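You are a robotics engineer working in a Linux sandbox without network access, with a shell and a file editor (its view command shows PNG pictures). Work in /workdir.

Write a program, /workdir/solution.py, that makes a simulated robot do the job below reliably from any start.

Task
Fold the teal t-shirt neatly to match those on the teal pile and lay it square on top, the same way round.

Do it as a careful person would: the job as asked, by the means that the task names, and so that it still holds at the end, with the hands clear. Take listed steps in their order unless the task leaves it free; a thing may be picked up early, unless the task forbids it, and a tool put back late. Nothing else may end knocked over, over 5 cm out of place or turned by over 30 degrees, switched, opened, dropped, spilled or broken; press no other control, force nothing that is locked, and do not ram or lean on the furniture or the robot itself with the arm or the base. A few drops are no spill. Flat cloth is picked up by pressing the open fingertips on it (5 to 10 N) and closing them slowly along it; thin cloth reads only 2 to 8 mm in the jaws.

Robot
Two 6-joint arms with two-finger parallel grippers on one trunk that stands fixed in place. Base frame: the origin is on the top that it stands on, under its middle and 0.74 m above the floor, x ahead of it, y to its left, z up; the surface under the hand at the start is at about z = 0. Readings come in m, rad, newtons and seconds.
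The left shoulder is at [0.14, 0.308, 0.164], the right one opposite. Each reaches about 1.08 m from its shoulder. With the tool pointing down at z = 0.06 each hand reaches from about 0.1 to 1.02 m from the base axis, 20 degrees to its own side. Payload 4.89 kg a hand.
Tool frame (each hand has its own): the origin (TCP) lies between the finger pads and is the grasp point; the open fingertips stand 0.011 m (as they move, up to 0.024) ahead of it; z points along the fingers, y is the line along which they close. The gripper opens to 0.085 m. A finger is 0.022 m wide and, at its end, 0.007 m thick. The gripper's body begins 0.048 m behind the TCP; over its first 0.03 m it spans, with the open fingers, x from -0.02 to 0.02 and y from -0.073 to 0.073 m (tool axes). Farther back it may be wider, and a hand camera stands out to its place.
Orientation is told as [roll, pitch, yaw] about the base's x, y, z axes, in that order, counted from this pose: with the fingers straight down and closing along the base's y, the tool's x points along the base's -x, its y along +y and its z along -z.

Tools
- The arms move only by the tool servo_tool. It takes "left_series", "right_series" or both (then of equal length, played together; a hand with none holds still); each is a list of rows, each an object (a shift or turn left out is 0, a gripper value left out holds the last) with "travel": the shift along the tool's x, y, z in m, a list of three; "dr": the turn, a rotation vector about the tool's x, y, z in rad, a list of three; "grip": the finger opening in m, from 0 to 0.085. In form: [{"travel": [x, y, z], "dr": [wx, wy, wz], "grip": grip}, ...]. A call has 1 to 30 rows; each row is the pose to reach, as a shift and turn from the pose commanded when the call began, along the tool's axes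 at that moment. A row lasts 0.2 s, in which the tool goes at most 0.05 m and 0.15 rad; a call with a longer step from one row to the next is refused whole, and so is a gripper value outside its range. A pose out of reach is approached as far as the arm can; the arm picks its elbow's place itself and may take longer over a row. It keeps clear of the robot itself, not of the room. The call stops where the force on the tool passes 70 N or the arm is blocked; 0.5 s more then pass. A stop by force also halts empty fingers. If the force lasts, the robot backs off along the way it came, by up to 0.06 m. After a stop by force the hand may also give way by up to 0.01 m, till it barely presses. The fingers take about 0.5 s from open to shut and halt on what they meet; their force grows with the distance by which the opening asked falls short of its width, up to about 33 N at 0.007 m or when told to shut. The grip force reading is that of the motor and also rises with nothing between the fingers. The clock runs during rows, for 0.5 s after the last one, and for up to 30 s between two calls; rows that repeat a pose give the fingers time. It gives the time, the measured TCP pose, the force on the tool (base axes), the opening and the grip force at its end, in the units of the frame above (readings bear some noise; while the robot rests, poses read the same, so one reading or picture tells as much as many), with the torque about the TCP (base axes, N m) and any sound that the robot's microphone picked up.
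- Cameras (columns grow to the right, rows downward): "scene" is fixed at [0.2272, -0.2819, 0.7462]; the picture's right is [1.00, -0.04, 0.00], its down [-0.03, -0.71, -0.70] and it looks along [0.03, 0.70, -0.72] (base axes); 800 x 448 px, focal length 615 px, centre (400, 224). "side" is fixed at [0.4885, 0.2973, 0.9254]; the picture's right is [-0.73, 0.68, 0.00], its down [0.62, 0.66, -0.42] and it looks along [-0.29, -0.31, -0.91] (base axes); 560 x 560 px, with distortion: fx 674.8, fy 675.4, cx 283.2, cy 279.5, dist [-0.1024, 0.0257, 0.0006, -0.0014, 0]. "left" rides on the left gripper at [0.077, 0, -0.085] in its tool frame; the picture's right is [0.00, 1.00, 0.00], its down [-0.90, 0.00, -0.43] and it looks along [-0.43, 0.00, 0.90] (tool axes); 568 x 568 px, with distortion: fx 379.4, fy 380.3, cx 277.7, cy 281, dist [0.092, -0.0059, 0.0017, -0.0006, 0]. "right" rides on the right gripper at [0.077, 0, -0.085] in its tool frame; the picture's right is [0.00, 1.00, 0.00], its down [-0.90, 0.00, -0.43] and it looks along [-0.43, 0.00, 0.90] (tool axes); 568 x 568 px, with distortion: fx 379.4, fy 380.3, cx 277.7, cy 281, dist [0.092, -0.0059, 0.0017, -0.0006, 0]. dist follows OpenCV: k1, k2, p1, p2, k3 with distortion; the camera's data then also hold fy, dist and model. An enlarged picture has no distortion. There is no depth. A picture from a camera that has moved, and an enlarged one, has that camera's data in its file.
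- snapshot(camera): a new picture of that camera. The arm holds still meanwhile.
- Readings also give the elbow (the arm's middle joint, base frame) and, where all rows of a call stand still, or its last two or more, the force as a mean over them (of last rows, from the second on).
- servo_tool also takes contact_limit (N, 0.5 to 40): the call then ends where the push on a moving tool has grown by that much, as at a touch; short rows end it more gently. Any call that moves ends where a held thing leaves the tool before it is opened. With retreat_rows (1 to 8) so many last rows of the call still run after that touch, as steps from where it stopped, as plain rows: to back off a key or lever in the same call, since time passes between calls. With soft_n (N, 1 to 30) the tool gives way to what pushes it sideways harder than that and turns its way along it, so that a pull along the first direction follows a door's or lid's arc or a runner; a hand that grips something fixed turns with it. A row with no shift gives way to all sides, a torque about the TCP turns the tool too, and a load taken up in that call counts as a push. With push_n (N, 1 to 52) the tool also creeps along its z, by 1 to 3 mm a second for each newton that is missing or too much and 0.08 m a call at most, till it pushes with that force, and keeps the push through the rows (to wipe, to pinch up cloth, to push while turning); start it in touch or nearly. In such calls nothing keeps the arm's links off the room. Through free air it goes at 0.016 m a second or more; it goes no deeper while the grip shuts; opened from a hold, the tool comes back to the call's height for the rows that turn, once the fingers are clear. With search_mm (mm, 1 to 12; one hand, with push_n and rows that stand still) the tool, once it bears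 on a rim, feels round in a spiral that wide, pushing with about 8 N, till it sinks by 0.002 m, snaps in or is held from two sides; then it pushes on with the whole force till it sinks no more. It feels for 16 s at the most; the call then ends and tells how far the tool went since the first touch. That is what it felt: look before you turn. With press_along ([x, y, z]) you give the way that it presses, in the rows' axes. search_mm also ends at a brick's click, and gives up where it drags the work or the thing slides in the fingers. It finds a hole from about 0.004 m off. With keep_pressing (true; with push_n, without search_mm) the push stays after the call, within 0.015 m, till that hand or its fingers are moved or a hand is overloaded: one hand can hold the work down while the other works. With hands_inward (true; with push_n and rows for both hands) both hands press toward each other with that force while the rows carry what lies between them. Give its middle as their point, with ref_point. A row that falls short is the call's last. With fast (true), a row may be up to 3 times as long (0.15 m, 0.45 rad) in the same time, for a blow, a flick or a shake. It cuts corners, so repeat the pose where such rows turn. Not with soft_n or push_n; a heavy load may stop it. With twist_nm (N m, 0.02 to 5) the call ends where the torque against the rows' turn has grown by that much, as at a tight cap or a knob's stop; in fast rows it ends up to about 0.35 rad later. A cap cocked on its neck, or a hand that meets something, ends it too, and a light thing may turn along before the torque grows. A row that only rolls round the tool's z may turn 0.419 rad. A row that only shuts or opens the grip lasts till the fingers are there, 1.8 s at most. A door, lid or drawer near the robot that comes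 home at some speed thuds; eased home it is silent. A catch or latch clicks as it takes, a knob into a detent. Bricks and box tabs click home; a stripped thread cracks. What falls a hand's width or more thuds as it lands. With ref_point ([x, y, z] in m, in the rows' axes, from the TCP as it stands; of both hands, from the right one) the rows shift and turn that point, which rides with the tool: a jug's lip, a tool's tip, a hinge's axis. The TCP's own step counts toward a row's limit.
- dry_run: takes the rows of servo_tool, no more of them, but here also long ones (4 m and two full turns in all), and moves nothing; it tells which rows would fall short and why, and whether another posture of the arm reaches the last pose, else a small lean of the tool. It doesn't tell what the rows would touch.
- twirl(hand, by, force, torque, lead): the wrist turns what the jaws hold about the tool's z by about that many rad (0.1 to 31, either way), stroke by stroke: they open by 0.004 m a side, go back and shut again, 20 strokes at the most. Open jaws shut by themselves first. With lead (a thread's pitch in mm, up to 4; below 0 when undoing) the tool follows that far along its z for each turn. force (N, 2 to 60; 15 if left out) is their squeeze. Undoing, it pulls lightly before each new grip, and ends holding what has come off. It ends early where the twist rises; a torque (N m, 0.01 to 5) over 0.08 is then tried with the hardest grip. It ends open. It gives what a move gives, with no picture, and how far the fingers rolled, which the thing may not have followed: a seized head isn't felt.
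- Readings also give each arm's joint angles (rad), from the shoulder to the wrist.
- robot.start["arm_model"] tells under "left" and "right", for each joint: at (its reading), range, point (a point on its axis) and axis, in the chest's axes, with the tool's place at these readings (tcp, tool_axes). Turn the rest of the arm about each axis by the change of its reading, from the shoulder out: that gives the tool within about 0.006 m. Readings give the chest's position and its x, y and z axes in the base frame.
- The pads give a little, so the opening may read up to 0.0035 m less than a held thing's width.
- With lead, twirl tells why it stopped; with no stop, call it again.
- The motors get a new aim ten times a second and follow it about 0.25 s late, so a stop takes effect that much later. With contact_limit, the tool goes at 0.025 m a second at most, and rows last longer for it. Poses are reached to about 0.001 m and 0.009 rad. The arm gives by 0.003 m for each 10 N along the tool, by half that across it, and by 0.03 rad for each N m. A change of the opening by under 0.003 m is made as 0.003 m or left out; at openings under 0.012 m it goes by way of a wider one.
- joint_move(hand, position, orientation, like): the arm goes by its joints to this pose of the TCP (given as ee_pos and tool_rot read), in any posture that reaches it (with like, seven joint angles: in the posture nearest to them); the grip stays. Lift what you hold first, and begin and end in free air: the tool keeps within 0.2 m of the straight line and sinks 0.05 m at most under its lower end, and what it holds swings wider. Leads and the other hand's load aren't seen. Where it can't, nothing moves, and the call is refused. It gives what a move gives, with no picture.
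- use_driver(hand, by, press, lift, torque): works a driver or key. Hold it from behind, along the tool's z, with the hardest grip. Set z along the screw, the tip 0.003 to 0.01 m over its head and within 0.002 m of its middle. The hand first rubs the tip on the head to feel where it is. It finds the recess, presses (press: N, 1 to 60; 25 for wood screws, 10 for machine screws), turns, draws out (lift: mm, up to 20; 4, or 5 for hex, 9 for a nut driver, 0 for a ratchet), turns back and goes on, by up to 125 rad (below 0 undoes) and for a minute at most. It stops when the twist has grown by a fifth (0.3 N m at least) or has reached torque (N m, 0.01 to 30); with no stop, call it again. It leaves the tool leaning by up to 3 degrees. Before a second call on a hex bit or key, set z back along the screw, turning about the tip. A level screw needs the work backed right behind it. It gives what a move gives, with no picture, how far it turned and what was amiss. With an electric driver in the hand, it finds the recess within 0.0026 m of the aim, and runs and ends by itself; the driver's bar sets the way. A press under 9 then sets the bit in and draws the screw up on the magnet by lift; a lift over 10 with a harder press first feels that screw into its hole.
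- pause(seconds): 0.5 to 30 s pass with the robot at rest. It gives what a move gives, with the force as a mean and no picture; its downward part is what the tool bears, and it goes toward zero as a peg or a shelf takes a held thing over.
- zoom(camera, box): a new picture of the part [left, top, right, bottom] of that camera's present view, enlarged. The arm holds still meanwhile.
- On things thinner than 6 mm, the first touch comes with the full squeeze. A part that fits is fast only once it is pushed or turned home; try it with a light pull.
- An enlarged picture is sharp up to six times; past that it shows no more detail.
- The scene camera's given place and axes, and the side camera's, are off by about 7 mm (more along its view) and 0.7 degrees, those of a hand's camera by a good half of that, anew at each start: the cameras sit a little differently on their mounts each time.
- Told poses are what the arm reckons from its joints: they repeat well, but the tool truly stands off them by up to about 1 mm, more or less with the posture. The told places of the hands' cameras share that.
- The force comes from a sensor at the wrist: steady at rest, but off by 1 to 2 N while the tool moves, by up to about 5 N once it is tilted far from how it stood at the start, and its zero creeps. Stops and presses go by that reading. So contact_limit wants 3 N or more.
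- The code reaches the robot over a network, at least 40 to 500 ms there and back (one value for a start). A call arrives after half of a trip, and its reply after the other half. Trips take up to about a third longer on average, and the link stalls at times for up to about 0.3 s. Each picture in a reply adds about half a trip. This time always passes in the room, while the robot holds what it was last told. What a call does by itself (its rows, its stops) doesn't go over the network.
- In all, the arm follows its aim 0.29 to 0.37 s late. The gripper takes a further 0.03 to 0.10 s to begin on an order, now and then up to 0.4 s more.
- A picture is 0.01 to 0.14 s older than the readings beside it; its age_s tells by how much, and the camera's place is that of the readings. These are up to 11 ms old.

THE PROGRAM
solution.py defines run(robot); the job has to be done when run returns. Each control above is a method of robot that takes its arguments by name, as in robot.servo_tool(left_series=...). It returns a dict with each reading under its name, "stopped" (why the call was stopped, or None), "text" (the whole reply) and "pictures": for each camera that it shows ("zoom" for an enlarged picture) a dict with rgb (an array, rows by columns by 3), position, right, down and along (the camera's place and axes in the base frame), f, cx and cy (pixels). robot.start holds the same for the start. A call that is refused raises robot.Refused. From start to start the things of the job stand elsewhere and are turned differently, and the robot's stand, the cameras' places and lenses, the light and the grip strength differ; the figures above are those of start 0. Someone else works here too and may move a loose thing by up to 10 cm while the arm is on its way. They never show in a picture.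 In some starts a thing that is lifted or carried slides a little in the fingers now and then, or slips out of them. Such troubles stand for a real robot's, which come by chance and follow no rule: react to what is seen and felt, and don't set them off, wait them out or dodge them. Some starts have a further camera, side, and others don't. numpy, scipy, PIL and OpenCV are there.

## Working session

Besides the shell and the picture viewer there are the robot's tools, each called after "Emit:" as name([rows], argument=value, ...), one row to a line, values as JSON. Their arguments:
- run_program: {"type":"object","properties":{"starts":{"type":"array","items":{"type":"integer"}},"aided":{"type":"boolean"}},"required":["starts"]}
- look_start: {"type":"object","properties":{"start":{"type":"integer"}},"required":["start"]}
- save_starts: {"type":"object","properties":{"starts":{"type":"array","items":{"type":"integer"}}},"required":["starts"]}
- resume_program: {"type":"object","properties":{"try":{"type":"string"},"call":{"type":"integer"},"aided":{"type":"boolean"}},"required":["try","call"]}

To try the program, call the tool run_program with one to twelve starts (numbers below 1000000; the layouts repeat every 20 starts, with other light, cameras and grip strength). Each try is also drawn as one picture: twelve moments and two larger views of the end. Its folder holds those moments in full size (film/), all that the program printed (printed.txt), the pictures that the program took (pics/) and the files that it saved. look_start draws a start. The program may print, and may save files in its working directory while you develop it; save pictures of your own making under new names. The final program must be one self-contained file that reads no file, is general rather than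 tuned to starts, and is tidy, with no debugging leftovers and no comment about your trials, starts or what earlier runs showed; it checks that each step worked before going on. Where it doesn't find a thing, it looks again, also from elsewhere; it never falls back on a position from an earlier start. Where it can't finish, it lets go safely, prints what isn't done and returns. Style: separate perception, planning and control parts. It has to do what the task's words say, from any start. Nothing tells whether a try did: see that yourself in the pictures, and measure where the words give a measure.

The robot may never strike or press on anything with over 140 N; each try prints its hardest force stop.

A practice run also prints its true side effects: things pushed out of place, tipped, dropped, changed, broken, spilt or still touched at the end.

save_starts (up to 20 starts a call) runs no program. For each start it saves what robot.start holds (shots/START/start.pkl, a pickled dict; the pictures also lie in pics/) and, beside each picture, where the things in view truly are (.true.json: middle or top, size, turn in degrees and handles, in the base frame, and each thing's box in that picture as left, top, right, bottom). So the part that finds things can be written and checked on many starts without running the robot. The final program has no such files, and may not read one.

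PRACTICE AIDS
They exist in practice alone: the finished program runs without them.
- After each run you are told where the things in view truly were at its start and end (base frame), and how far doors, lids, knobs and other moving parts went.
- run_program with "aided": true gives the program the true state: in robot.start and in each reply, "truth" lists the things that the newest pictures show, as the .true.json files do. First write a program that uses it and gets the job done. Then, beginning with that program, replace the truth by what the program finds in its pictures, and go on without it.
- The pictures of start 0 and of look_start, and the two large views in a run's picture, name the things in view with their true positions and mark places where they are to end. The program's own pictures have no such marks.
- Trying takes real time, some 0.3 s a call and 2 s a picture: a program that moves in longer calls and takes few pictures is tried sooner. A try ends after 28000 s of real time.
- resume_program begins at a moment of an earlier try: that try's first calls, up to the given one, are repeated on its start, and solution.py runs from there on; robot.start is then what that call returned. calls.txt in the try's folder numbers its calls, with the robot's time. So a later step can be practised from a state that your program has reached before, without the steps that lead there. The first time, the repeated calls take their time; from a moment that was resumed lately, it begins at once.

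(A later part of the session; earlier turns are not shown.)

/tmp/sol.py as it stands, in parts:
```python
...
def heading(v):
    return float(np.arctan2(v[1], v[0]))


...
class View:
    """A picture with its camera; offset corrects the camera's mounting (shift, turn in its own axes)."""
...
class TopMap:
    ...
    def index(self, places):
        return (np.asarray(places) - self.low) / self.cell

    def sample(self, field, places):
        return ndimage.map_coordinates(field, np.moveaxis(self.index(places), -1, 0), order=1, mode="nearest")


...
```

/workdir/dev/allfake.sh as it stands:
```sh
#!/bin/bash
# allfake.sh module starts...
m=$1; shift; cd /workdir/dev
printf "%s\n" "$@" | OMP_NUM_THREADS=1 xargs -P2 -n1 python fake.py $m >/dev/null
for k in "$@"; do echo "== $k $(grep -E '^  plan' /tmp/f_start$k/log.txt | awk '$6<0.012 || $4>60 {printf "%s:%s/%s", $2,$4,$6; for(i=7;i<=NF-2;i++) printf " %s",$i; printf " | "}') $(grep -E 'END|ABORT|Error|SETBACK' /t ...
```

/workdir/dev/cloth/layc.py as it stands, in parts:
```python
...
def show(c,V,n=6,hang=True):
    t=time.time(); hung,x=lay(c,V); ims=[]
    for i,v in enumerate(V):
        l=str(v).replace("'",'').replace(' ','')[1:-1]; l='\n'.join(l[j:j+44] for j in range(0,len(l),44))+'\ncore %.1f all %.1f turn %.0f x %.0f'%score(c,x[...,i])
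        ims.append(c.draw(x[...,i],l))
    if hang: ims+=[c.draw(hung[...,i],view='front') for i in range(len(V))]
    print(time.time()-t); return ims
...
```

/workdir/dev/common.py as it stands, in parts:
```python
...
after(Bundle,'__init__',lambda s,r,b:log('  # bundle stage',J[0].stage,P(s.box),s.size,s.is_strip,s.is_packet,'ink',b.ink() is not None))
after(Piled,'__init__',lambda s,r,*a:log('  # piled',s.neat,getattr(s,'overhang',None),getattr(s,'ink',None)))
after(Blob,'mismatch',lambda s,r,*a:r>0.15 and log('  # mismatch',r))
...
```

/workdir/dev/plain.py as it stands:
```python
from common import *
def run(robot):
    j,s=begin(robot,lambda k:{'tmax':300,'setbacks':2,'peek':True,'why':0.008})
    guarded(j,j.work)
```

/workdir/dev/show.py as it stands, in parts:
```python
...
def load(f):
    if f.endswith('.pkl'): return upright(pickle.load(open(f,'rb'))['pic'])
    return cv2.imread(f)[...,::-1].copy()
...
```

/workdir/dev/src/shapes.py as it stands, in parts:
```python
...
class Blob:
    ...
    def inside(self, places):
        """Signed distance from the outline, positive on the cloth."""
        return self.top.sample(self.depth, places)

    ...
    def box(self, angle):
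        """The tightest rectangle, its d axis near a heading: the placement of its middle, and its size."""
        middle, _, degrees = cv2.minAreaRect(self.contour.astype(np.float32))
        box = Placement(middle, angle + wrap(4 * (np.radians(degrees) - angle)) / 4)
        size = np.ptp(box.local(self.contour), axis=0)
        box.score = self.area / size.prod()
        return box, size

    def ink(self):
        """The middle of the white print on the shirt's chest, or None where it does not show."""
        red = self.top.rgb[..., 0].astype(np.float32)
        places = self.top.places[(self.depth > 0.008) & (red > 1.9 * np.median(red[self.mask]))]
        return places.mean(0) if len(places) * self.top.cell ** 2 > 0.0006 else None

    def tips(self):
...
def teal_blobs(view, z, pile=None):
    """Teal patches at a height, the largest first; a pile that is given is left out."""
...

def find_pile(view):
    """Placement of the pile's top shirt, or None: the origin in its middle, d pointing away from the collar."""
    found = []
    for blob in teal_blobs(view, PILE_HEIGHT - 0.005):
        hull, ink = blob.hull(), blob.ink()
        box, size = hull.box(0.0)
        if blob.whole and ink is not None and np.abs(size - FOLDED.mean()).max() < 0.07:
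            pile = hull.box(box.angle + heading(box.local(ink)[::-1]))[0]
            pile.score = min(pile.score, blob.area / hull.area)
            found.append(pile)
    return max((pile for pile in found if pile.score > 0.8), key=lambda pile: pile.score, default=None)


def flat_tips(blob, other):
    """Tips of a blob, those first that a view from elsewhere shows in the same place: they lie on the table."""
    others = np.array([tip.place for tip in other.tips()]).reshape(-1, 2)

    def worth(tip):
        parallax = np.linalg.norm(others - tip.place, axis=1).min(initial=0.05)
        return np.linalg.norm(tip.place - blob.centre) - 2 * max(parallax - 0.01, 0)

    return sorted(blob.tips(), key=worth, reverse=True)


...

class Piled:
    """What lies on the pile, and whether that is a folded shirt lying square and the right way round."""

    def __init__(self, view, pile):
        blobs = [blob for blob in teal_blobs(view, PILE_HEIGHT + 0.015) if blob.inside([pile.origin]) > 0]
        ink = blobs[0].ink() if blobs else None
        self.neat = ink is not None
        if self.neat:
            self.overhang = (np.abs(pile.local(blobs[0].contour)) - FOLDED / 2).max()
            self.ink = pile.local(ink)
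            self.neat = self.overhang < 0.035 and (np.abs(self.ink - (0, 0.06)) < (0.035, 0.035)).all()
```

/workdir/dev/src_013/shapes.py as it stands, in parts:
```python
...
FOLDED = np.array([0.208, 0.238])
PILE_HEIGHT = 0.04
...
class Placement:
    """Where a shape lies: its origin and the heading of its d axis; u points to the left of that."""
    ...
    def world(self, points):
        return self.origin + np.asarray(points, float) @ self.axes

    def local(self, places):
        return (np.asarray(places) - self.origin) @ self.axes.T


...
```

```bash
cd /workdir; cat dev/piled.py; cat dev/shift.py; ls runs | tr '\n' ' '; ls runs/013_start202; grep -h "pile" runs/013_start202/log.txt | head
```

```text
"""piled.py N files: top-down view in the true pile's frame (collar up), with its outline and +-2.5 cm"""
import sys,pickle,cv2,numpy as np,re,os
sys.path[:0]=['/workdir/dev','/workdir/dev/src']
from shapes import *
from tops import montage
from fake import PILES
PILES.update({12:(0.341,-0.41,-103),16:(0.285,-0.274,-64)})
def img(f,z=0.055,c=0.0009):
    d=pickle.load(open(f,'rb')); k=int(re.search(r'start(\d+)',f).group(1)); x,y,a=PILES[k%20]
    for t in d['truth'] or []:
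        if t['name'].startswith('folded') and t['centre'][2]>0.02: x,y,a=*t['centre'][:2],t['yaw']
    P=Placement((x,y),np.radians(a-90)); u,dd=np.meshgrid(np.arange(-.16,.16,c),np.arange(-.175,.175,c))
    W=P.world(np.stack([u,dd],-1)); px=View(d['pic'],d.get('offset',np.zeros(6))).project(np.dstack([W,np.full_like(u,z)])).astype(np.float32)
    im=cv2.remap(d['pic']['rgb'],px[...,0],px[...,1],cv2.INTER_CUBIC); I=lambda p:(int((p[0]+.16)/c),int((p[1]+.175)/c))
    cv2.rectangle(im,I((-.1075,-.122)),I((.1075,.122)),(255,255,0),1)
    lab=f.replace('runs/','').replace('start','s').replace('.pkl','')
    for s in d['truth'] or []:
        if s['name']=='teal t-shirt':
            for q in s['own_corners']+[s['neck'],s['centre']]: cv2.circle(im,I(P.local(q[:2])),3,(255,0,0),1)
            lab+=' z%.3f'%s['top_z']
    cv2.putText(im,lab,(3,14),0,0.45,(255,0,0),1); return im
if __name__=='__main__': montage([img(f) for f in sys.argv[2:]],int(sys.argv[1]))
"""hem against neck before and after the last step (truth)"""
import sys,pickle,glob,re,os; sys.path[:0]=['/workdir/dev','/workdir/dev/src']
from shapes import *
from fake import PILES
def T(f):
    d=pickle.load(open(f,'rb')); return [s for s in d['truth'] if s['name']=='teal t-shirt'][0]
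for r in sys.argv[1:]:
    a,b=sorted(glob.glob(r+'/*shirt3.pkl')),sorted(glob.glob(r+'/*piled.pkl'))
    if not(a and b): continue
    L=open(r+'/log.txt').read(); m=re.findall(r'# packet (\[.*?\]) ([-\d.]+)',L)[-1]; box=Placement(eval(m[0]),float(m[1]))
    x,y,yaw=PILES[int(r.split('start')[1])%20]; P=Placement((x,y),np.radians(yaw-90)); A,B=T(a[-1]),T(b[-1])
    pa=box.local(np.array(A['own_corners'][:2]+[A['neck'],A['centre']])[:,:2]); pb=P.local(np.array(B['own_corners'][:2]+[B['neck'],B['centre']])[:,:2])
    print(r[5:17],'before hem-neck',np.round(1000*(pa[:2,1]-pa[2,1])),'neck',np.round(1000*pa[2]),'| after',np.round(1000*(pb[:2,1]-pb[2,1])),'neck',np.round(1000*pb[2]),'centre',np.round(1000*pb[3]),'z',B['top_z'],re.findall(r'plan lay cost \d+ margin \S+ (.*) cpu',L)[-1],L.split('\n')[0].split(' ',2)[2][:-9][-60:])
002_start0 003_start15 003_start2 003_start4 004_start0 004_start10 004_start14 004_start15 004_start18 004_start2 004_start3 004_start4 004_start5 004_start6 004_start7 004_start9 005_start0 005_start1 005_start12 005_start15 005_start16 005_start18 005_start2 005_start3 005_start4 005_start6 005_start7 005_start9 006_start0 007_start18 008_start0 008_start1 008_start10 008_start11 008_start13 008_start15 008_start17 008_start2 008_start3 008_start5 008_start8 008_start9 009_start0 009_start1 009_start13 009_start14 009_start2 009_start3 009_start4 009_start5 009_start6 009_start7 009_start8 009_start9 010_start1 010_start10 010_start12 010_start15 010_start17 010_start18 010_start19 010_start2 010_start5 010_start7 010_start8 010_start9 011_start21 011_start22 011_start23 011_start25 011_start27 011_start28 011_start30 011_start31 011_start35 011_start37 011_start38 011_start39 012_start100 012_start101 012_start102 012_start103 012_start105 012_start107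 012_start108 012_start109 012_start110 012_start112 012_start115 012_start116 013_start200 013_start201 013_start202 013_start203 013_start205 013_start207 013_start208 013_start209 013_start210 013_start212 013_start215 013_start216 002_cal.pkl
003_cal.pkl
005_cal.pkl
006_cal.pkl
008_cal.pkl
009_cal.pkl
011_pile.pkl
012_shirt0.pkl
014_aside.pkl
016_near.pkl
020_tail.pkl
027_diag.pkl
029_near.pkl
037_pile.pkl
038_shirt1.pkl
043_near.pkl
044_near.pkl
052_pile.pkl
053_shirt1.pkl
058_near.pkl
061_near.pkl
069_pile.pkl
070_shirt1.pkl
074_near.pkl
075_near.pkl
080_pile.pkl
081_shirt2.pkl
083_near.pkl
084_near.pkl
090_pile.pkl
091_shirt3.pkl
093_near.pkl
094_near.pkl
098_lifted.pkl
099_lifted.pkl
104_piled.pkl
calls.txt
film
film.png
log.txt
pics
printed.txt
solution.py
[11 snaps] 4s pile {centre: [0.361,0.224,0.026],top_z: 0.08,own_corners: [[0.306,0.203,0.006],[0.334,0.249,0.002],[0.37,0.19,0.001],[0.365,0.37,0.007]],lies_open: 0.2,neck: [0.403,0.261,0.002]}
  # pile [0.358, -0.252] -118.301 0.922
[37 snaps] 1s pile {centre: [0.485,0.105,0.005],top_z: 0.024,own_corners: [[0.356,0.343,0.002],[0.57,0.333,0.006],[0.47,0.0,0.015],[0.245,-0.008,0.002]],lies_open: 0.76,neck: [0.51,-0.111,0.002]}
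  # pile [0.359, -0.25] -119.745 0.927
[52 snaps] 1s pile {centre: [0.478,0.102,0.005],top_z: 0.032,own_corners: [[0.576,0.355,0.007],[0.353,0.354,0.002],[0.251,-0.012,0.008],[0.452,-0.033,0.008]],lies_open: 0.74,neck: [0.518,-0.115,0.002]}
  # pile [0.359, -0.25] -119.358 0.928
[69 snaps] 1s pile {centre: [0.488,0.109,0.005],top_z: 0.031,own_corners: [[0.352,0.353,0.002],[0.591,0.347,0.008],[0.468,0.013,0.014],[0.255,-0.005,0.001]],lies_open: 0.78,neck: [0.512,-0.108,0.002]}
  # pile [0.359, -0.25] -119.745 0.89
[80 snaps] 1s pile {centre: [0.524,0.108,0.007],top_z: 0.031,own_corners: [[0.469,0.349,0.01],[0.59,0.347,0.008],[0.478,0.009,0.012],[0.564,-0.006,0.012]],lies_open: 0.55,neck: [0.525,-0.107,0.002]}
  # pile [0.359, -0.25] -119.055 0.891
```

```bash
cd /workdir; cat > dev/chk_piled.py <<'E'
import sys,pickle,glob,re; sys.path[:0]=['/workdir/dev','/workdir/dev/src']
from shapes import *
for f in sys.argv[1:]:
    d=pickle.load(open(f,'rb')); r=f.rsplit('/',1)[0]
    m=re.findall(r'# pile (.*)',open(r+'/log.txt').read())[-1]
    if m.count(',')==1:
        a,b=m.split('] '); P=Placement(eval(a+']'),np.radians(float(b.split()[0])-90))
    else: x=eval(m); P=Placement(x[:2],x[2])
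    p=Piled(View(d['pic'],d.get('offset',np.zeros(6))),P)
    print(f,p.neat,np.round(getattr(p,'overhang',9),3),np.round(getattr(p,'ink',9),3))
E
python dev/chk_piled.py runs/011*/*piled.pkl runs/012*/*piled.pkl runs/013*/*piled.pkl
```

```text
runs/011_start21/077_piled.pkl True 0.015 [-0.009  0.053]
runs/011_start22/074_piled.pkl True 0.006 [-0.009  0.058]
runs/011_start25/076_piled.pkl True 0.022 [0.014 0.04 ]
runs/011_start27/076_piled.pkl True 0.009 [0.003 0.073]
runs/011_start28/090_piled.pkl True 0.015 [-0.004  0.044]
runs/011_start30/078_piled.pkl True 0.015 [-0.018  0.049]
runs/011_start31/074_piled.pkl True 0.017 [-0.003  0.06 ]
runs/011_start37/074_piled.pkl True 0.014 [0.004 0.036]
runs/011_start38/070_piled.pkl True 0.024 [0.013 0.059]
runs/011_start39/074_piled.pkl True 0.008 [-0.002  0.041]
runs/012_start101/103_piled.pkl False 0.012 [0.003 0.012]
runs/013_start201/103_piled.pkl True 0.005 [0.02 0.04]
runs/013_start202/104_piled.pkl True 0.016 [0.012 0.033]
runs/013_start207/103_piled.pkl True 0.021 [0.023 0.041]
runs/013_start209/092_piled.pkl True 0.021 [0.01  0.055]
runs/013_start212/101_piled.pkl True 0.022 [-0.016  0.056]
runs/013_start215/109_piled.pkl True 0.022 [0.018 0.044]
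```

```bash
cd /workdir; python dev/piled.py 6 runs/011*/*piled.pkl runs/012*/*piled.pkl runs/013*/*piled.pkl
```

```text
(no output)
```

View /workdir/dev/v.png

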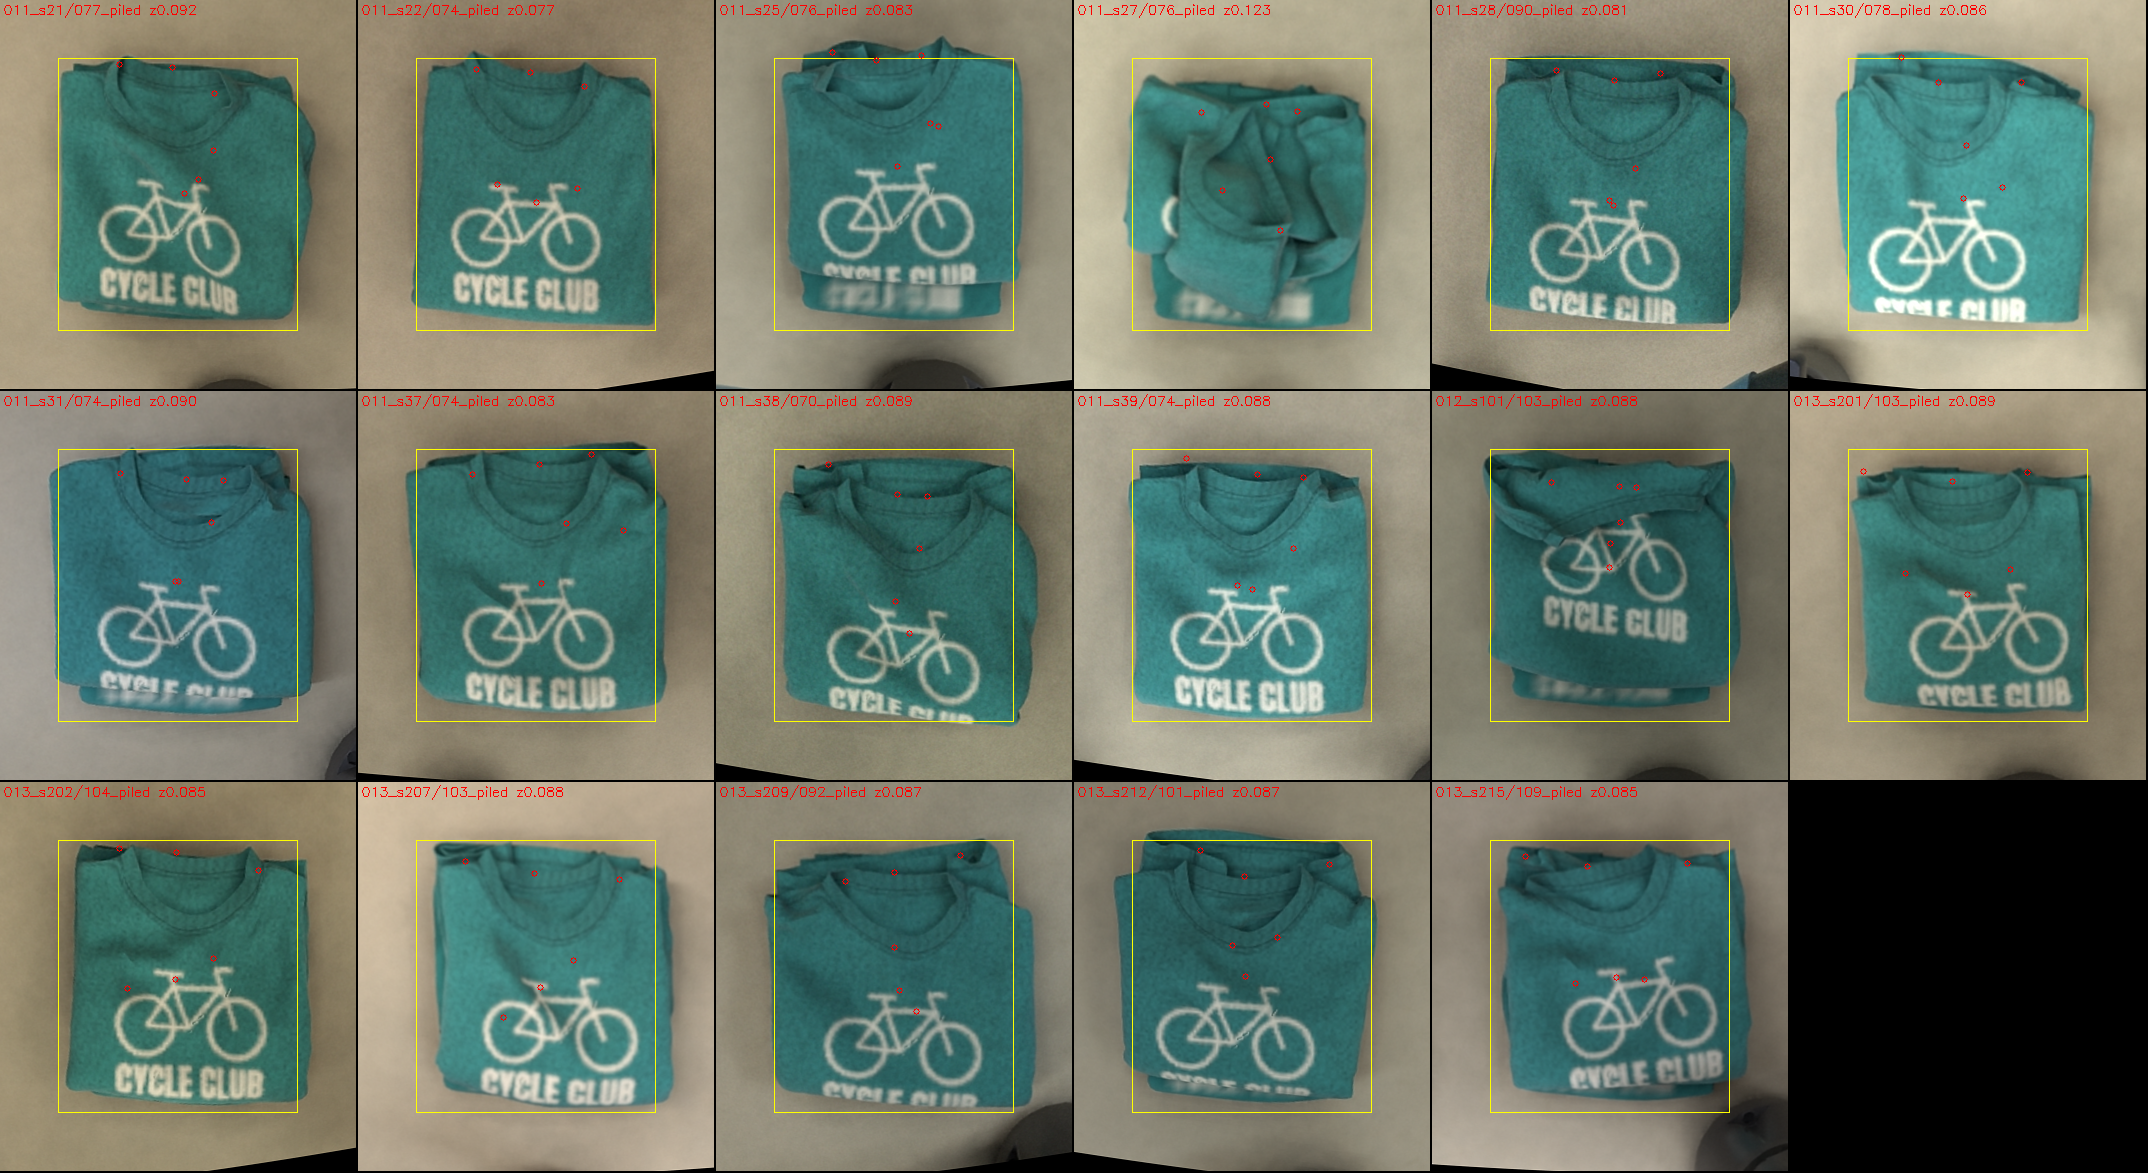

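```bash
cd /workdir; cat > dev/chk_piled.py <<'E'
import sys,pickle,glob,re; sys.path[:0]=['/workdir/dev','/workdir/dev/src']
from shapes import *
def V(f):
    d=pickle.load(open(f,'rb')); return View(d['pic'],d.get('offset',np.zeros(6)))
def pm(blob,P):
    red=blob.top.rgb[...,0].astype(np.float32); m=(blob.depth>0.008)&(red>1.9*np.median(red[blob.mask]))
    steps=np.arange(-0.15,0.15,0.002)
    return blob.top.sample(cv2.GaussianBlur(m.astype(np.float32),(0,0),3),P.world(np.stack(np.meshgrid(steps,steps,indexing='ij'),-1)))
ims=[]
for f in sys.argv[1:]:
    r=f.rsplit('/',1)[0]; v0=V(sorted(glob.glob(r+'/*_pile.pkl'))[-1]); P=find_pile(v0)
    b0=[b for b in teal_blobs(v0,0.035) if b.inside([P.origin])>0][0]; b1=[b for b in teal_blobs(V(f),0.055) if b.inside([P.origin])>0][0]
    A,B=pm(b0,P),pm(b1,P); s=cv2.matchTemplate(B,A[25:-25,25:-25],cv2.TM_CCOEFF_NORMED)
    print(f,'%.2f'%s.max(),(np.array(np.unravel_index(s.argmax(),s.shape))-25)*2,np.round(b1.box(P.angle)[1],3),'%.2f'%b1.box(P.angle)[0].score,np.round(b0.box(P.angle)[1],3))
    ims.append(np.vstack([A.T,B.T]))
cv2.imwrite('dev/v.png',np.uint8(np.hstack(ims[:10])*255))
E
python dev/chk_piled.py runs/011*/*piled.pkl runs/012*/*piled.pkl runs/013*/*piled.pkl
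```

```text
runs/011_start21/077_piled.pkl 0.59 [  0 -14] [0.228 0.231] 0.90 [0.207 0.229]
runs/011_start22/074_piled.pkl 0.60 [ 0 -8] [0.216 0.234] 0.91 [0.204 0.226]
runs/011_start25/076_piled.pkl 0.75 [  2 -22] [0.212 0.251] 0.87 [0.21  0.232]
runs/011_start27/076_piled.pkl 0.47 [50 50] [0.213 0.218] 0.89 [0.206 0.227]
runs/011_start28/090_piled.pkl 0.68 [0 6] [0.227 0.234] 0.91 [0.209 0.231]
runs/011_start30/078_piled.pkl 0.95 [-10  12] [0.23  0.234] 0.89 [0.207 0.234]
runs/011_start31/074_piled.pkl 0.95 [4 2] [0.232 0.239] 0.93 [0.214 0.237]
runs/011_start37/074_piled.pkl 0.96 [8 2] [0.231 0.238] 0.86 [0.21  0.234]
runs/011_start38/070_piled.pkl 0.66 [10 18] [0.23  0.239] 0.86 [0.209 0.233]
runs/011_start39/074_piled.pkl 0.96 [6 0] [0.212 0.228] 0.87 [0.207 0.228]
runs/012_start101/103_piled.pkl 0.61 [  8 -14] [0.224 0.232] 0.89 [0.208 0.23 ]
runs/013_start201/103_piled.pkl 0.94 [22  2] [0.213 0.218] 0.86 [0.206 0.229]
runs/013_start202/104_piled.pkl 0.96 [10 -6] [0.217 0.228] 0.85 [0.209 0.232]
runs/013_start207/103_piled.pkl 0.94 [22  8] [0.213 0.234] 0.87 [0.211 0.233]
runs/013_start209/092_piled.pkl 0.95 [18 18] [0.239 0.237] 0.87 [0.209 0.232]
runs/013_start212/101_piled.pkl 0.83 [-2 14] [0.237 0.239] 0.88 [0.208 0.231]
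runs/013_start215/109_piled.pkl 0.77 [ 28 -12] [0.221 0.229] 0.87 [0.207 0.23 ]
```

View /workdir/dev/v.png

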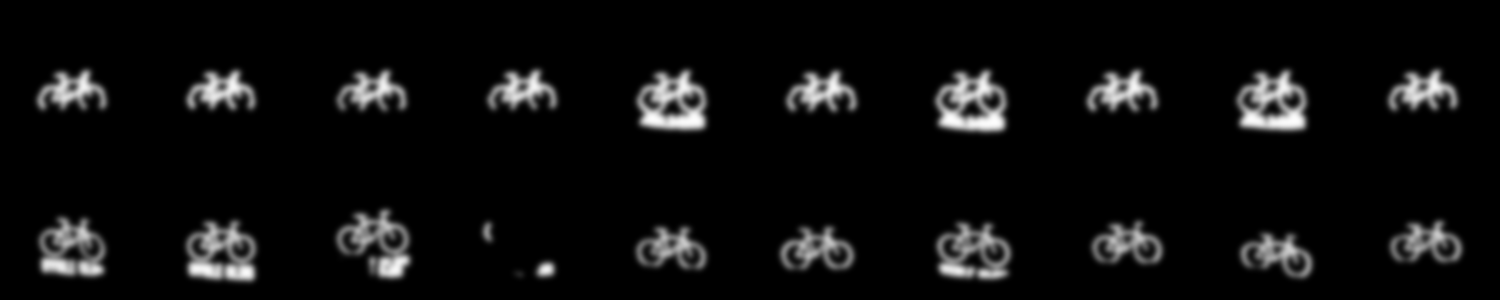

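```bash
cd /workdir; python - <<'E'
import re
p='dev/src/shapes.py'; s=open(p).read()
s=s.replace('''    def ink(self):
        """The middle of the white print on the shirt's chest, or None where it does not show."""
        red = self.top.rgb[..., 0].astype(np.float32)
        places = self.top.places[(self.depth > 0.008) & (red > 1.9 * np.median(red[self.mask]))]
        return places.mean(0) if len(places) * self.top.cell ** 2 > 0.0006 else None
''','''    def _white(self):
        red = self.top.rgb[..., 0].astype(np.float32)
        return (self.depth > 0.008) & (red > 1.9 * np.median(red[self.mask]))

    def ink(self):
        """The middle of the white print on the shirt's chest, or None where it does not show."""
        places = self.top.places[self._white()]
        return places.mean(0) if len(places) * self.top.cell ** 2 > 0.0006 else None

    def motif(self, pile, margin):
        """The print, blurred, where the pile's shirts have theirs; margin is in cells."""
        u, d = np.arange(-45 - margin, 45 + margin), np.arange(-25 - margin, 33 + margin)
        places = pile.world(np.stack(np.meshgrid(u, d, indexing="ij"), -1) * self.top.cell)
        return self.top.sample(cv2.GaussianBlur(self._white().astype(np.float32), (0, 0), 3), places)
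''')
a=s.index('def find_pile'); b=s.index('def flat_tips')
s=s[:a]+'''class Pile(Placement):
    """The pile's top shirt: the origin lies in its middle, and d points away from the collar."""

    def __init__(self, blob):
        hull = blob.hull()
        box = hull.box(0.0)[0]
        box = hull.box(box.angle + heading(box.local(blob.ink())[::-1]))[0]
        super().__init__(box.origin, box.angle, min(box.score, blob.area / hull.area))
        self.motif = hull.motif(self, 0)


def find_pile(view):
    piles = [Pile(blob) for blob in teal_blobs(view, PILE_HEIGHT - 0.005)
             if blob.whole and blob.ink() is not None and np.abs(blob.box(0.0)[1] - FOLDED.mean()).max() < 0.07]
    return max((pile for pile in piles if pile.score > 0.8), key=lambda pile: pile.score, default=None)


'''+s[b:]
a=s.index('class Piled')
s=s[:a]+'''class Piled:
    """What has been laid on the pile. It is neat if it keeps to the pile's edges and shows the same print."""

    def __init__(self, view, pile):
        self.overhang = self.likeness = 0.0
        for blob in teal_blobs(view, PILE_HEIGHT + 0.015):
            if blob.inside([pile.origin]) > 0:
                self.overhang = (np.abs(pile.local(blob.contour)) - FOLDED / 2).max()
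                self.likeness = cv2.matchTemplate(blob.hull().motif(pile, 16), pile.motif, cv2.TM_CCOEFF_NORMED).max()
        self.neat = self.overhang < 0.035 and self.likeness > 0.7
'''
open(p,'w').write(s)
p='dev/common.py'; s=open(p).read()
s=s.replace("getattr(s,'overhang',None),getattr(s,'ink',None)","s.overhang,s.likeness")
open(p,'w').write(s)
E
cat > dev/chk_piled.py <<'E'
import sys,pickle,glob,re; sys.path[:0]=['/workdir/dev','/workdir/dev/src']
from shapes import *
def V(f):
    d=pickle.load(open(f,'rb')); return View(d['pic'],d.get('offset',np.zeros(6)))
for f in sys.argv[1:]:
    r=f.rsplit('/',1)[0]; P=find_pile(V(sorted(glob.glob(r+'/*_pile.pkl'))[-1])); p=Piled(V(f),P)
    print(f,p.neat,'%.3f %.2f'%(p.overhang,p.likeness))
E
python dev/chk_piled.py runs/011*/*piled.pkl runs/012*/*piled.pkl runs/013*/*piled.pkl
cat > solution.py <<'E'
import sys
sys.path.insert(0,'/workdir/dev')
from plain import run
E
cd dev; ./allfake.sh plain 1 7; tail -3 /tmp/f_start1/log.txt | cut -c1-200
```

```text
runs/011_start21/077_piled.pkl True 0.016 0.95
runs/011_start22/074_piled.pkl True 0.005 0.98
runs/011_start25/076_piled.pkl True 0.021 0.97
runs/011_start27/076_piled.pkl False 0.010 0.24
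runs/011_start28/090_piled.pkl True 0.012 0.97
runs/011_start30/078_piled.pkl True 0.013 0.97
runs/011_start31/074_piled.pkl True 0.015 0.95
runs/011_start37/074_piled.pkl True 0.014 0.98
runs/011_start38/070_piled.pkl True 0.017 0.92
runs/011_start39/074_piled.pkl True 0.005 0.98
runs/012_start101/103_piled.pkl False 0.012 0.56
runs/013_start201/103_piled.pkl True 0.004 0.95
runs/013_start202/104_piled.pkl True 0.008 0.98
runs/013_start207/103_piled.pkl True 0.013 0.95
runs/013_start209/092_piled.pkl True 0.024 0.97
runs/013_start212/101_piled.pkl True 0.017 0.95
runs/013_start215/109_piled.pkl True 0.018 0.93
== 1  END stage 4 t 113.4 setbacks 0 
== 7  END stage 4 t 112.4 setbacks 0 
[71 snaps] 0s piled
  # piled True -0.008 0.9980000257492065
END stage 4 t 113.4 setbacks 0
```

Emit:
run_program(starts=[300,303,304,305,306,308,310,311,312,315,316,317], aided=true)

```text
start 300: the program ran to its end; ended at 144 s after 79 calls; force stops 0; side effects: none; picture: runs/014_start300/film.png
truly, at the start (base frame, m): teal t-shirt middle [0.268, 0.213, 0.026], its own corners (two of the hem, then the upper outer ends) [[0.223, 0.173, 0.006], [0.233, 0.226, 0.002], [0.288, 0.184, 0.001], [0.22, 0.351, 0.007]], the middle of its top edge [0.294, 0.262, 0.002], 20% lying open; folded teal t-shirt middle [0.231, -0.193, 0.031], turned -65.0 degrees; folded teal t-shirt middle [0.244, -0.195, 0.01], turned -68.0 degrees
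truly, at the end (base frame, m): teal t-shirt middle [0.221, -0.194, 0.054], its own corners (two of the hem, then the upper outer ends) [[0.292, -0.088, 0.058], [0.346, -0.194, 0.052], [0.22, -0.151, 0.055], [0.259, -0.225, 0.047]], the middle of its top edge [0.327, -0.141, 0.047], 29% lying open; folded teal t-shirt middle [0.231, -0.193, 0.031], turned -65.0 degrees; folded teal t-shirt middle [0.244, -0.195, 0.01], turned -68.0 degrees
The shirt lies folded on the pile.

start 303: the program ran to its end; ended at 161 s after 77 calls; force stops 0; side effects: none; picture: runs/014_start303/film.png
truly, at the start (base frame, m): teal t-shirt middle [0.242, 0.289, 0.026], its own corners (two of the hem, then the upper outer ends) [[0.183, 0.288, 0.006], [0.225, 0.322, 0.002], [0.239, 0.254, 0.001], [0.295, 0.425, 0.007]], the middle of its top edge [0.294, 0.31, 0.002], 21% lying open
truly, at the end (base frame, m): teal t-shirt middle [0.272, -0.253, 0.059], its own corners (two of the hem, then the upper outer ends) [[0.37, -0.167, 0.051], [0.346, -0.27, 0.055], [0.255, -0.215, 0.061], [0.291, -0.287, 0.047]], the middle of its top edge [0.374, -0.228, 0.052], 26% lying open; folded teal t-shirt middle [0.276, -0.252, 0.031], turned -80.0 degrees; folded teal t-shirt middle [0.29, -0.25, 0.01], turned -82.0 degrees
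The shirt lies folded on the pile.

start 304: the program ran to its end; ended at 143 s after 77 calls; force stops 0; side effects: none; picture: runs/014_start304/film.png
truly, at the start (base frame, m): teal t-shirt middle [0.344, 0.246, 0.026], its own corners (two of the hem, then the upper outer ends) [[0.284, 0.247, 0.006], [0.328, 0.279, 0.002], [0.34, 0.211, 0.001], [0.402, 0.38, 0.007]], the middle of its top edge [0.396, 0.265, 0.002], 20% lying open; folded teal t-shirt middle [0.31, -0.231, 0.031], turned -91.0 degrees; folded teal t-shirt middle [0.32, -0.241, 0.01], turned -94.0 degrees
truly, at the end (base frame, m): teal t-shirt middle [0.307, -0.233, 0.054], its own corners (two of the hem, then the upper outer ends) [[0.411, -0.172, 0.057], [0.422, -0.283, 0.05], [0.311, -0.2, 0.063], [0.344, -0.263, 0.046]], the middle of its top edge [0.422, -0.235, 0.053], 28% lying open; folded teal t-shirt middle [0.31, -0.231, 0.031], turned -91.0 degrees; folded teal t-shirt middle [0.32, -0.241, 0.01], turned -94.0 degrees
The shirt lies folded on the pile.

start 305: the program ran to its end; ended at 165 s after 77 calls; force stops 0; side effects: club tee is still touched; picture: runs/014_start305/film.png
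truly, at the start (base frame, m): teal t-shirt middle [0.272, 0.06, 0.026], its own corners (two of the hem, then the upper outer ends) [[0.214, 0.048, 0.006], [0.248, 0.089, 0.002], [0.276, 0.026, 0.001], [0.298, 0.204, 0.007]], the middle of its top edge [0.319, 0.091, 0.002], 20% lying open
truly, at the end (base frame, m): teal t-shirt middle [0.295, -0.416, 0.056], its own corners (two of the hem, then the upper outer ends) [[0.413, -0.332, 0.062], [0.389, -0.465, 0.047], [0.286, -0.425, 0.057], [0.309, -0.447, 0.047]], the middle of its top edge [0.402, -0.39, 0.049], 28% lying open; folded teal t-shirt middle [0.302, -0.407, 0.031], turned -94.0 degrees; folded teal t-shirt middle [0.311, -0.42, 0.01], turned -97.0 degrees
The shirt lies folded on the pile.

start 306: the program ran to its end; ended at 175 s after 82 calls; force stops 0; side effects: none; picture: runs/014_start306/film.png
truly, at the start (base frame, m): teal t-shirt middle [0.351, 0.257, 0.026], its own corners (two of the hem, then the upper outer ends) [[0.309, 0.215, 0.006], [0.316, 0.269, 0.002], [0.373, 0.23, 0.001], [0.296, 0.392, 0.007]], the middle of its top edge [0.374, 0.308, 0.002], 20% lying open; folded teal t-shirt middle [0.297, -0.156, 0.031], turned -64.0 degrees; folded teal t-shirt middle [0.309, -0.158, 0.01], turned -66.0 degrees
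truly, at the end (base frame, m): teal t-shirt middle [0.289, -0.158, 0.055], its own corners (two of the hem, then the upper outer ends) [[0.365, -0.044, 0.059], [0.409, -0.148, 0.05], [0.279, -0.118, 0.061], [0.322, -0.184, 0.046]], the middle of its top edge [0.396, -0.102, 0.05], 28% lying open; folded teal t-shirt middle [0.297, -0.156, 0.031], turned -64.0 degrees; folded teal t-shirt middle [0.309, -0.158, 0.01], turned -66.0 degrees
The shirt lies folded on the pile.

start 308: the program ran to its end; ended at 155 s after 81 calls; force stops 0; side effects: none; picture: runs/014_start308/film.png
truly, at the start (base frame, m): teal t-shirt middle [0.292, 0.252, 0.026], its own corners (two of the hem, then the upper outer ends) [[0.25, 0.211, 0.006], [0.257, 0.264, 0.002], [0.314, 0.225, 0.001], [0.238, 0.388, 0.007]], the middle of its top edge [0.316, 0.303, 0.002], 21% lying open; folded teal t-shirt middle [0.222, -0.179, 0.031], turned -100.0 degrees; folded teal t-shirt middle [0.23, -0.195, 0.01], turned -102.0 degrees
truly, at the end (base frame, m): teal t-shirt middle [0.218, -0.176, 0.054], its own corners (two of the hem, then the upper outer ends) [[0.341, -0.134, 0.058], [0.308, -0.247, 0.056], [0.234, -0.137, 0.06], [0.249, -0.226, 0.047]], the middle of its top edge [0.333, -0.199, 0.056], 27% lying open; folded teal t-shirt middle [0.222, -0.179, 0.031], turned -100.0 degrees; folded teal t-shirt middle [0.23, -0.195, 0.01], turned -102.0 degrees
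The shirt lies folded on the pile.

start 310: the program ran to its end; ended at 144 s after 82 calls; force stops 0; side effects: none; picture: runs/014_start310/film.png
truly, at the start (base frame, m): teal t-shirt middle [0.27, 0.218, 0.026], its own corners (two of the hem, then the upper outer ends) [[0.218, 0.188, 0.006], [0.238, 0.238, 0.002], [0.284, 0.186, 0.001], [0.249, 0.362, 0.007]], the middle of its top edge [0.304, 0.261, 0.002], 20% lying open; folded teal t-shirt middle [0.216, -0.146, 0.031], turned -84.0 degrees; folded teal t-shirt middle [0.23, -0.149, 0.01], turned -87.0 degrees
truly, at the end (base frame, m): teal t-shirt middle [0.21, -0.147, 0.056], its own corners (two of the hem, then the upper outer ends) [[0.323, -0.04, 0.056], [0.284, -0.173, 0.051], [0.206, -0.103, 0.055], [0.237, -0.189, 0.05]], the middle of its top edge [0.324, -0.122, 0.045], 27% lying open; folded teal t-shirt middle [0.216, -0.146, 0.031], turned -84.0 degrees; folded teal t-shirt middle [0.23, -0.149, 0.01], turned -87.0 degrees
The shirt lies folded on the pile.

start 311: the program ran to its end; ended at 170 s after 80 calls; force stops 0; side effects: none; picture: runs/014_start311/film.png
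truly, at the start (base frame, m): teal t-shirt middle [0.302, 0.189, 0.026], its own corners (two of the hem, then the upper outer ends) [[0.26, 0.145, 0.006], [0.266, 0.199, 0.002], [0.324, 0.162, 0.001], [0.241, 0.322, 0.007]], the middle of its top edge [0.323, 0.24, 0.002], 21% lying open; folded teal t-shirt middle [0.292, -0.238, 0.031], turned -99.0 degrees; folded teal t-shirt middle [0.3, -0.254, 0.01], turned -102.0 degrees
truly, at the end (base frame, m): teal t-shirt middle [0.276, -0.243, 0.053], its own corners (two of the hem, then the upper outer ends) [[0.393, -0.187, 0.056], [0.377, -0.301, 0.053], [0.288, -0.21, 0.053], [0.309, -0.295, 0.047]], the middle of its top edge [0.39, -0.259, 0.057], 27% lying open; folded teal t-shirt middle [0.304, -0.237, 0.031], turned -93.0 degrees; folded teal t-shirt middle [0.301, -0.253, 0.01], turned -101.0 degrees
The shirt lies folded on the pile.

start 312: the program ran to its end; ended at 145 s after 80 calls; force stops 0; side effects: none; picture: runs/014_start312/film.png
truly, at the start (base frame, m): teal t-shirt middle [0.233, 0.065, 0.026], its own corners (two of the hem, then the upper outer ends) [[0.173, 0.062, 0.006], [0.214, 0.097, 0.002], [0.23, 0.03, 0.001], [0.282, 0.202, 0.007]], the middle of its top edge [0.283, 0.087, 0.002], 20% lying open
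truly, at the end (base frame, m): teal t-shirt middle [0.341, -0.408, 0.056], its own corners (two of the hem, then the upper outer ends) [[0.466, -0.384, 0.05], [0.436, -0.481, 0.057], [0.348, -0.369, 0.063], [0.369, -0.456, 0.047]], the middle of its top edge [0.446, -0.422, 0.056], 28% lying open; folded teal t-shirt middle [0.341, -0.41, 0.031], turned -104.0 degrees; folded teal t-shirt middle [0.348, -0.423, 0.01], turned -106.0 degrees
The shirt lies folded on the pile.

start 315: the program ran to its end; ended at 149 s after 85 calls; force stops 0; side effects: none; picture: runs/014_start315/film.png
truly, at the start (base frame, m): teal t-shirt middle [0.361, 0.245, 0.026], its own corners (two of the hem, then the upper outer ends) [[0.312, 0.211, 0.006], [0.328, 0.263, 0.002], [0.378, 0.214, 0.001], [0.33, 0.388, 0.007]], the middle of its top edge [0.393, 0.291, 0.002], 20% lying open
truly, at the end (base frame, m): teal t-shirt middle [0.182, -0.209, 0.058], its own corners (two of the hem, then the upper outer ends) [[0.252, -0.091, 0.052], [0.287, -0.209, 0.053], [0.166, -0.172, 0.062], [0.214, -0.223, 0.048]], the middle of its top edge [0.291, -0.18, 0.053], 26% lying open; folded teal t-shirt middle [0.185, -0.202, 0.031], turned -68.0 degrees; folded teal t-shirt middle [0.198, -0.202, 0.01], turned -71.0 degrees
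The shirt lies folded on the pile.

start 316: the program ran to its end; ended at 142 s after 77 calls; force stops 0; side effects: none; picture: runs/014_start316/film.png
truly, at the start (base frame, m): teal t-shirt middle [0.247, 0.272, 0.026], its own corners (two of the hem, then the upper outer ends) [[0.188, 0.266, 0.006], [0.227, 0.303, 0.002], [0.247, 0.237, 0.001], [0.288, 0.412, 0.007]], the middle of its top edge [0.297, 0.297, 0.002], 20% lying open; folded teal t-shirt middle [0.285, -0.274, 0.031], turned -64.0 degrees
truly, at the end (base frame, m): teal t-shirt middle [0.287, -0.274, 0.053], its own corners (two of the hem, then the upper outer ends) [[0.382, -0.189, 0.048], [0.413, -0.264, 0.047], [0.26, -0.237, 0.055], [0.337, -0.302, 0.047]], the middle of its top edge [0.379, -0.221, 0.055], 28% lying open; folded teal t-shirt middle [0.285, -0.274, 0.031], turned -64.0 degrees; folded teal t-shirt middle [0.298, -0.276, 0.01], turned -66.0 degrees
The shirt lies folded on the pile.

start 317: the program ran to its end; ended at 159 s after 83 calls; force stops 0; side effects: none; picture: runs/014_start317/film.png
truly, at the start (base frame, m): teal t-shirt middle [0.294, 0.248, 0.026], its own corners (two of the hem, then the upper outer ends) [[0.236, 0.235, 0.006], [0.27, 0.277, 0.002], [0.298, 0.214, 0.001], [0.318, 0.392, 0.007]], the middle of its top edge [0.34, 0.279, 0.002], 21% lying open; folded teal t-shirt middle [0.22, -0.141, 0.031], turned -107.0 degrees; folded teal t-shirt middle [0.227, -0.152, 0.01], turned -109.0 degrees
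truly, at the end (base frame, m): teal t-shirt middle [0.213, -0.14, 0.055], its own corners (two of the hem, then the upper outer ends) [[0.337, -0.109, 0.054], [0.29, -0.21, 0.047], [0.233, -0.103, 0.056], [0.231, -0.185, 0.047]], the middle of its top edge [0.32, -0.175, 0.049], 27% lying open; folded teal t-shirt middle [0.22, -0.141, 0.031], turned -107.0 degrees; folded teal t-shirt middle [0.227, -0.152, 0.01], turned -109.0 degrees
The shirt lies folded on the pile.
```

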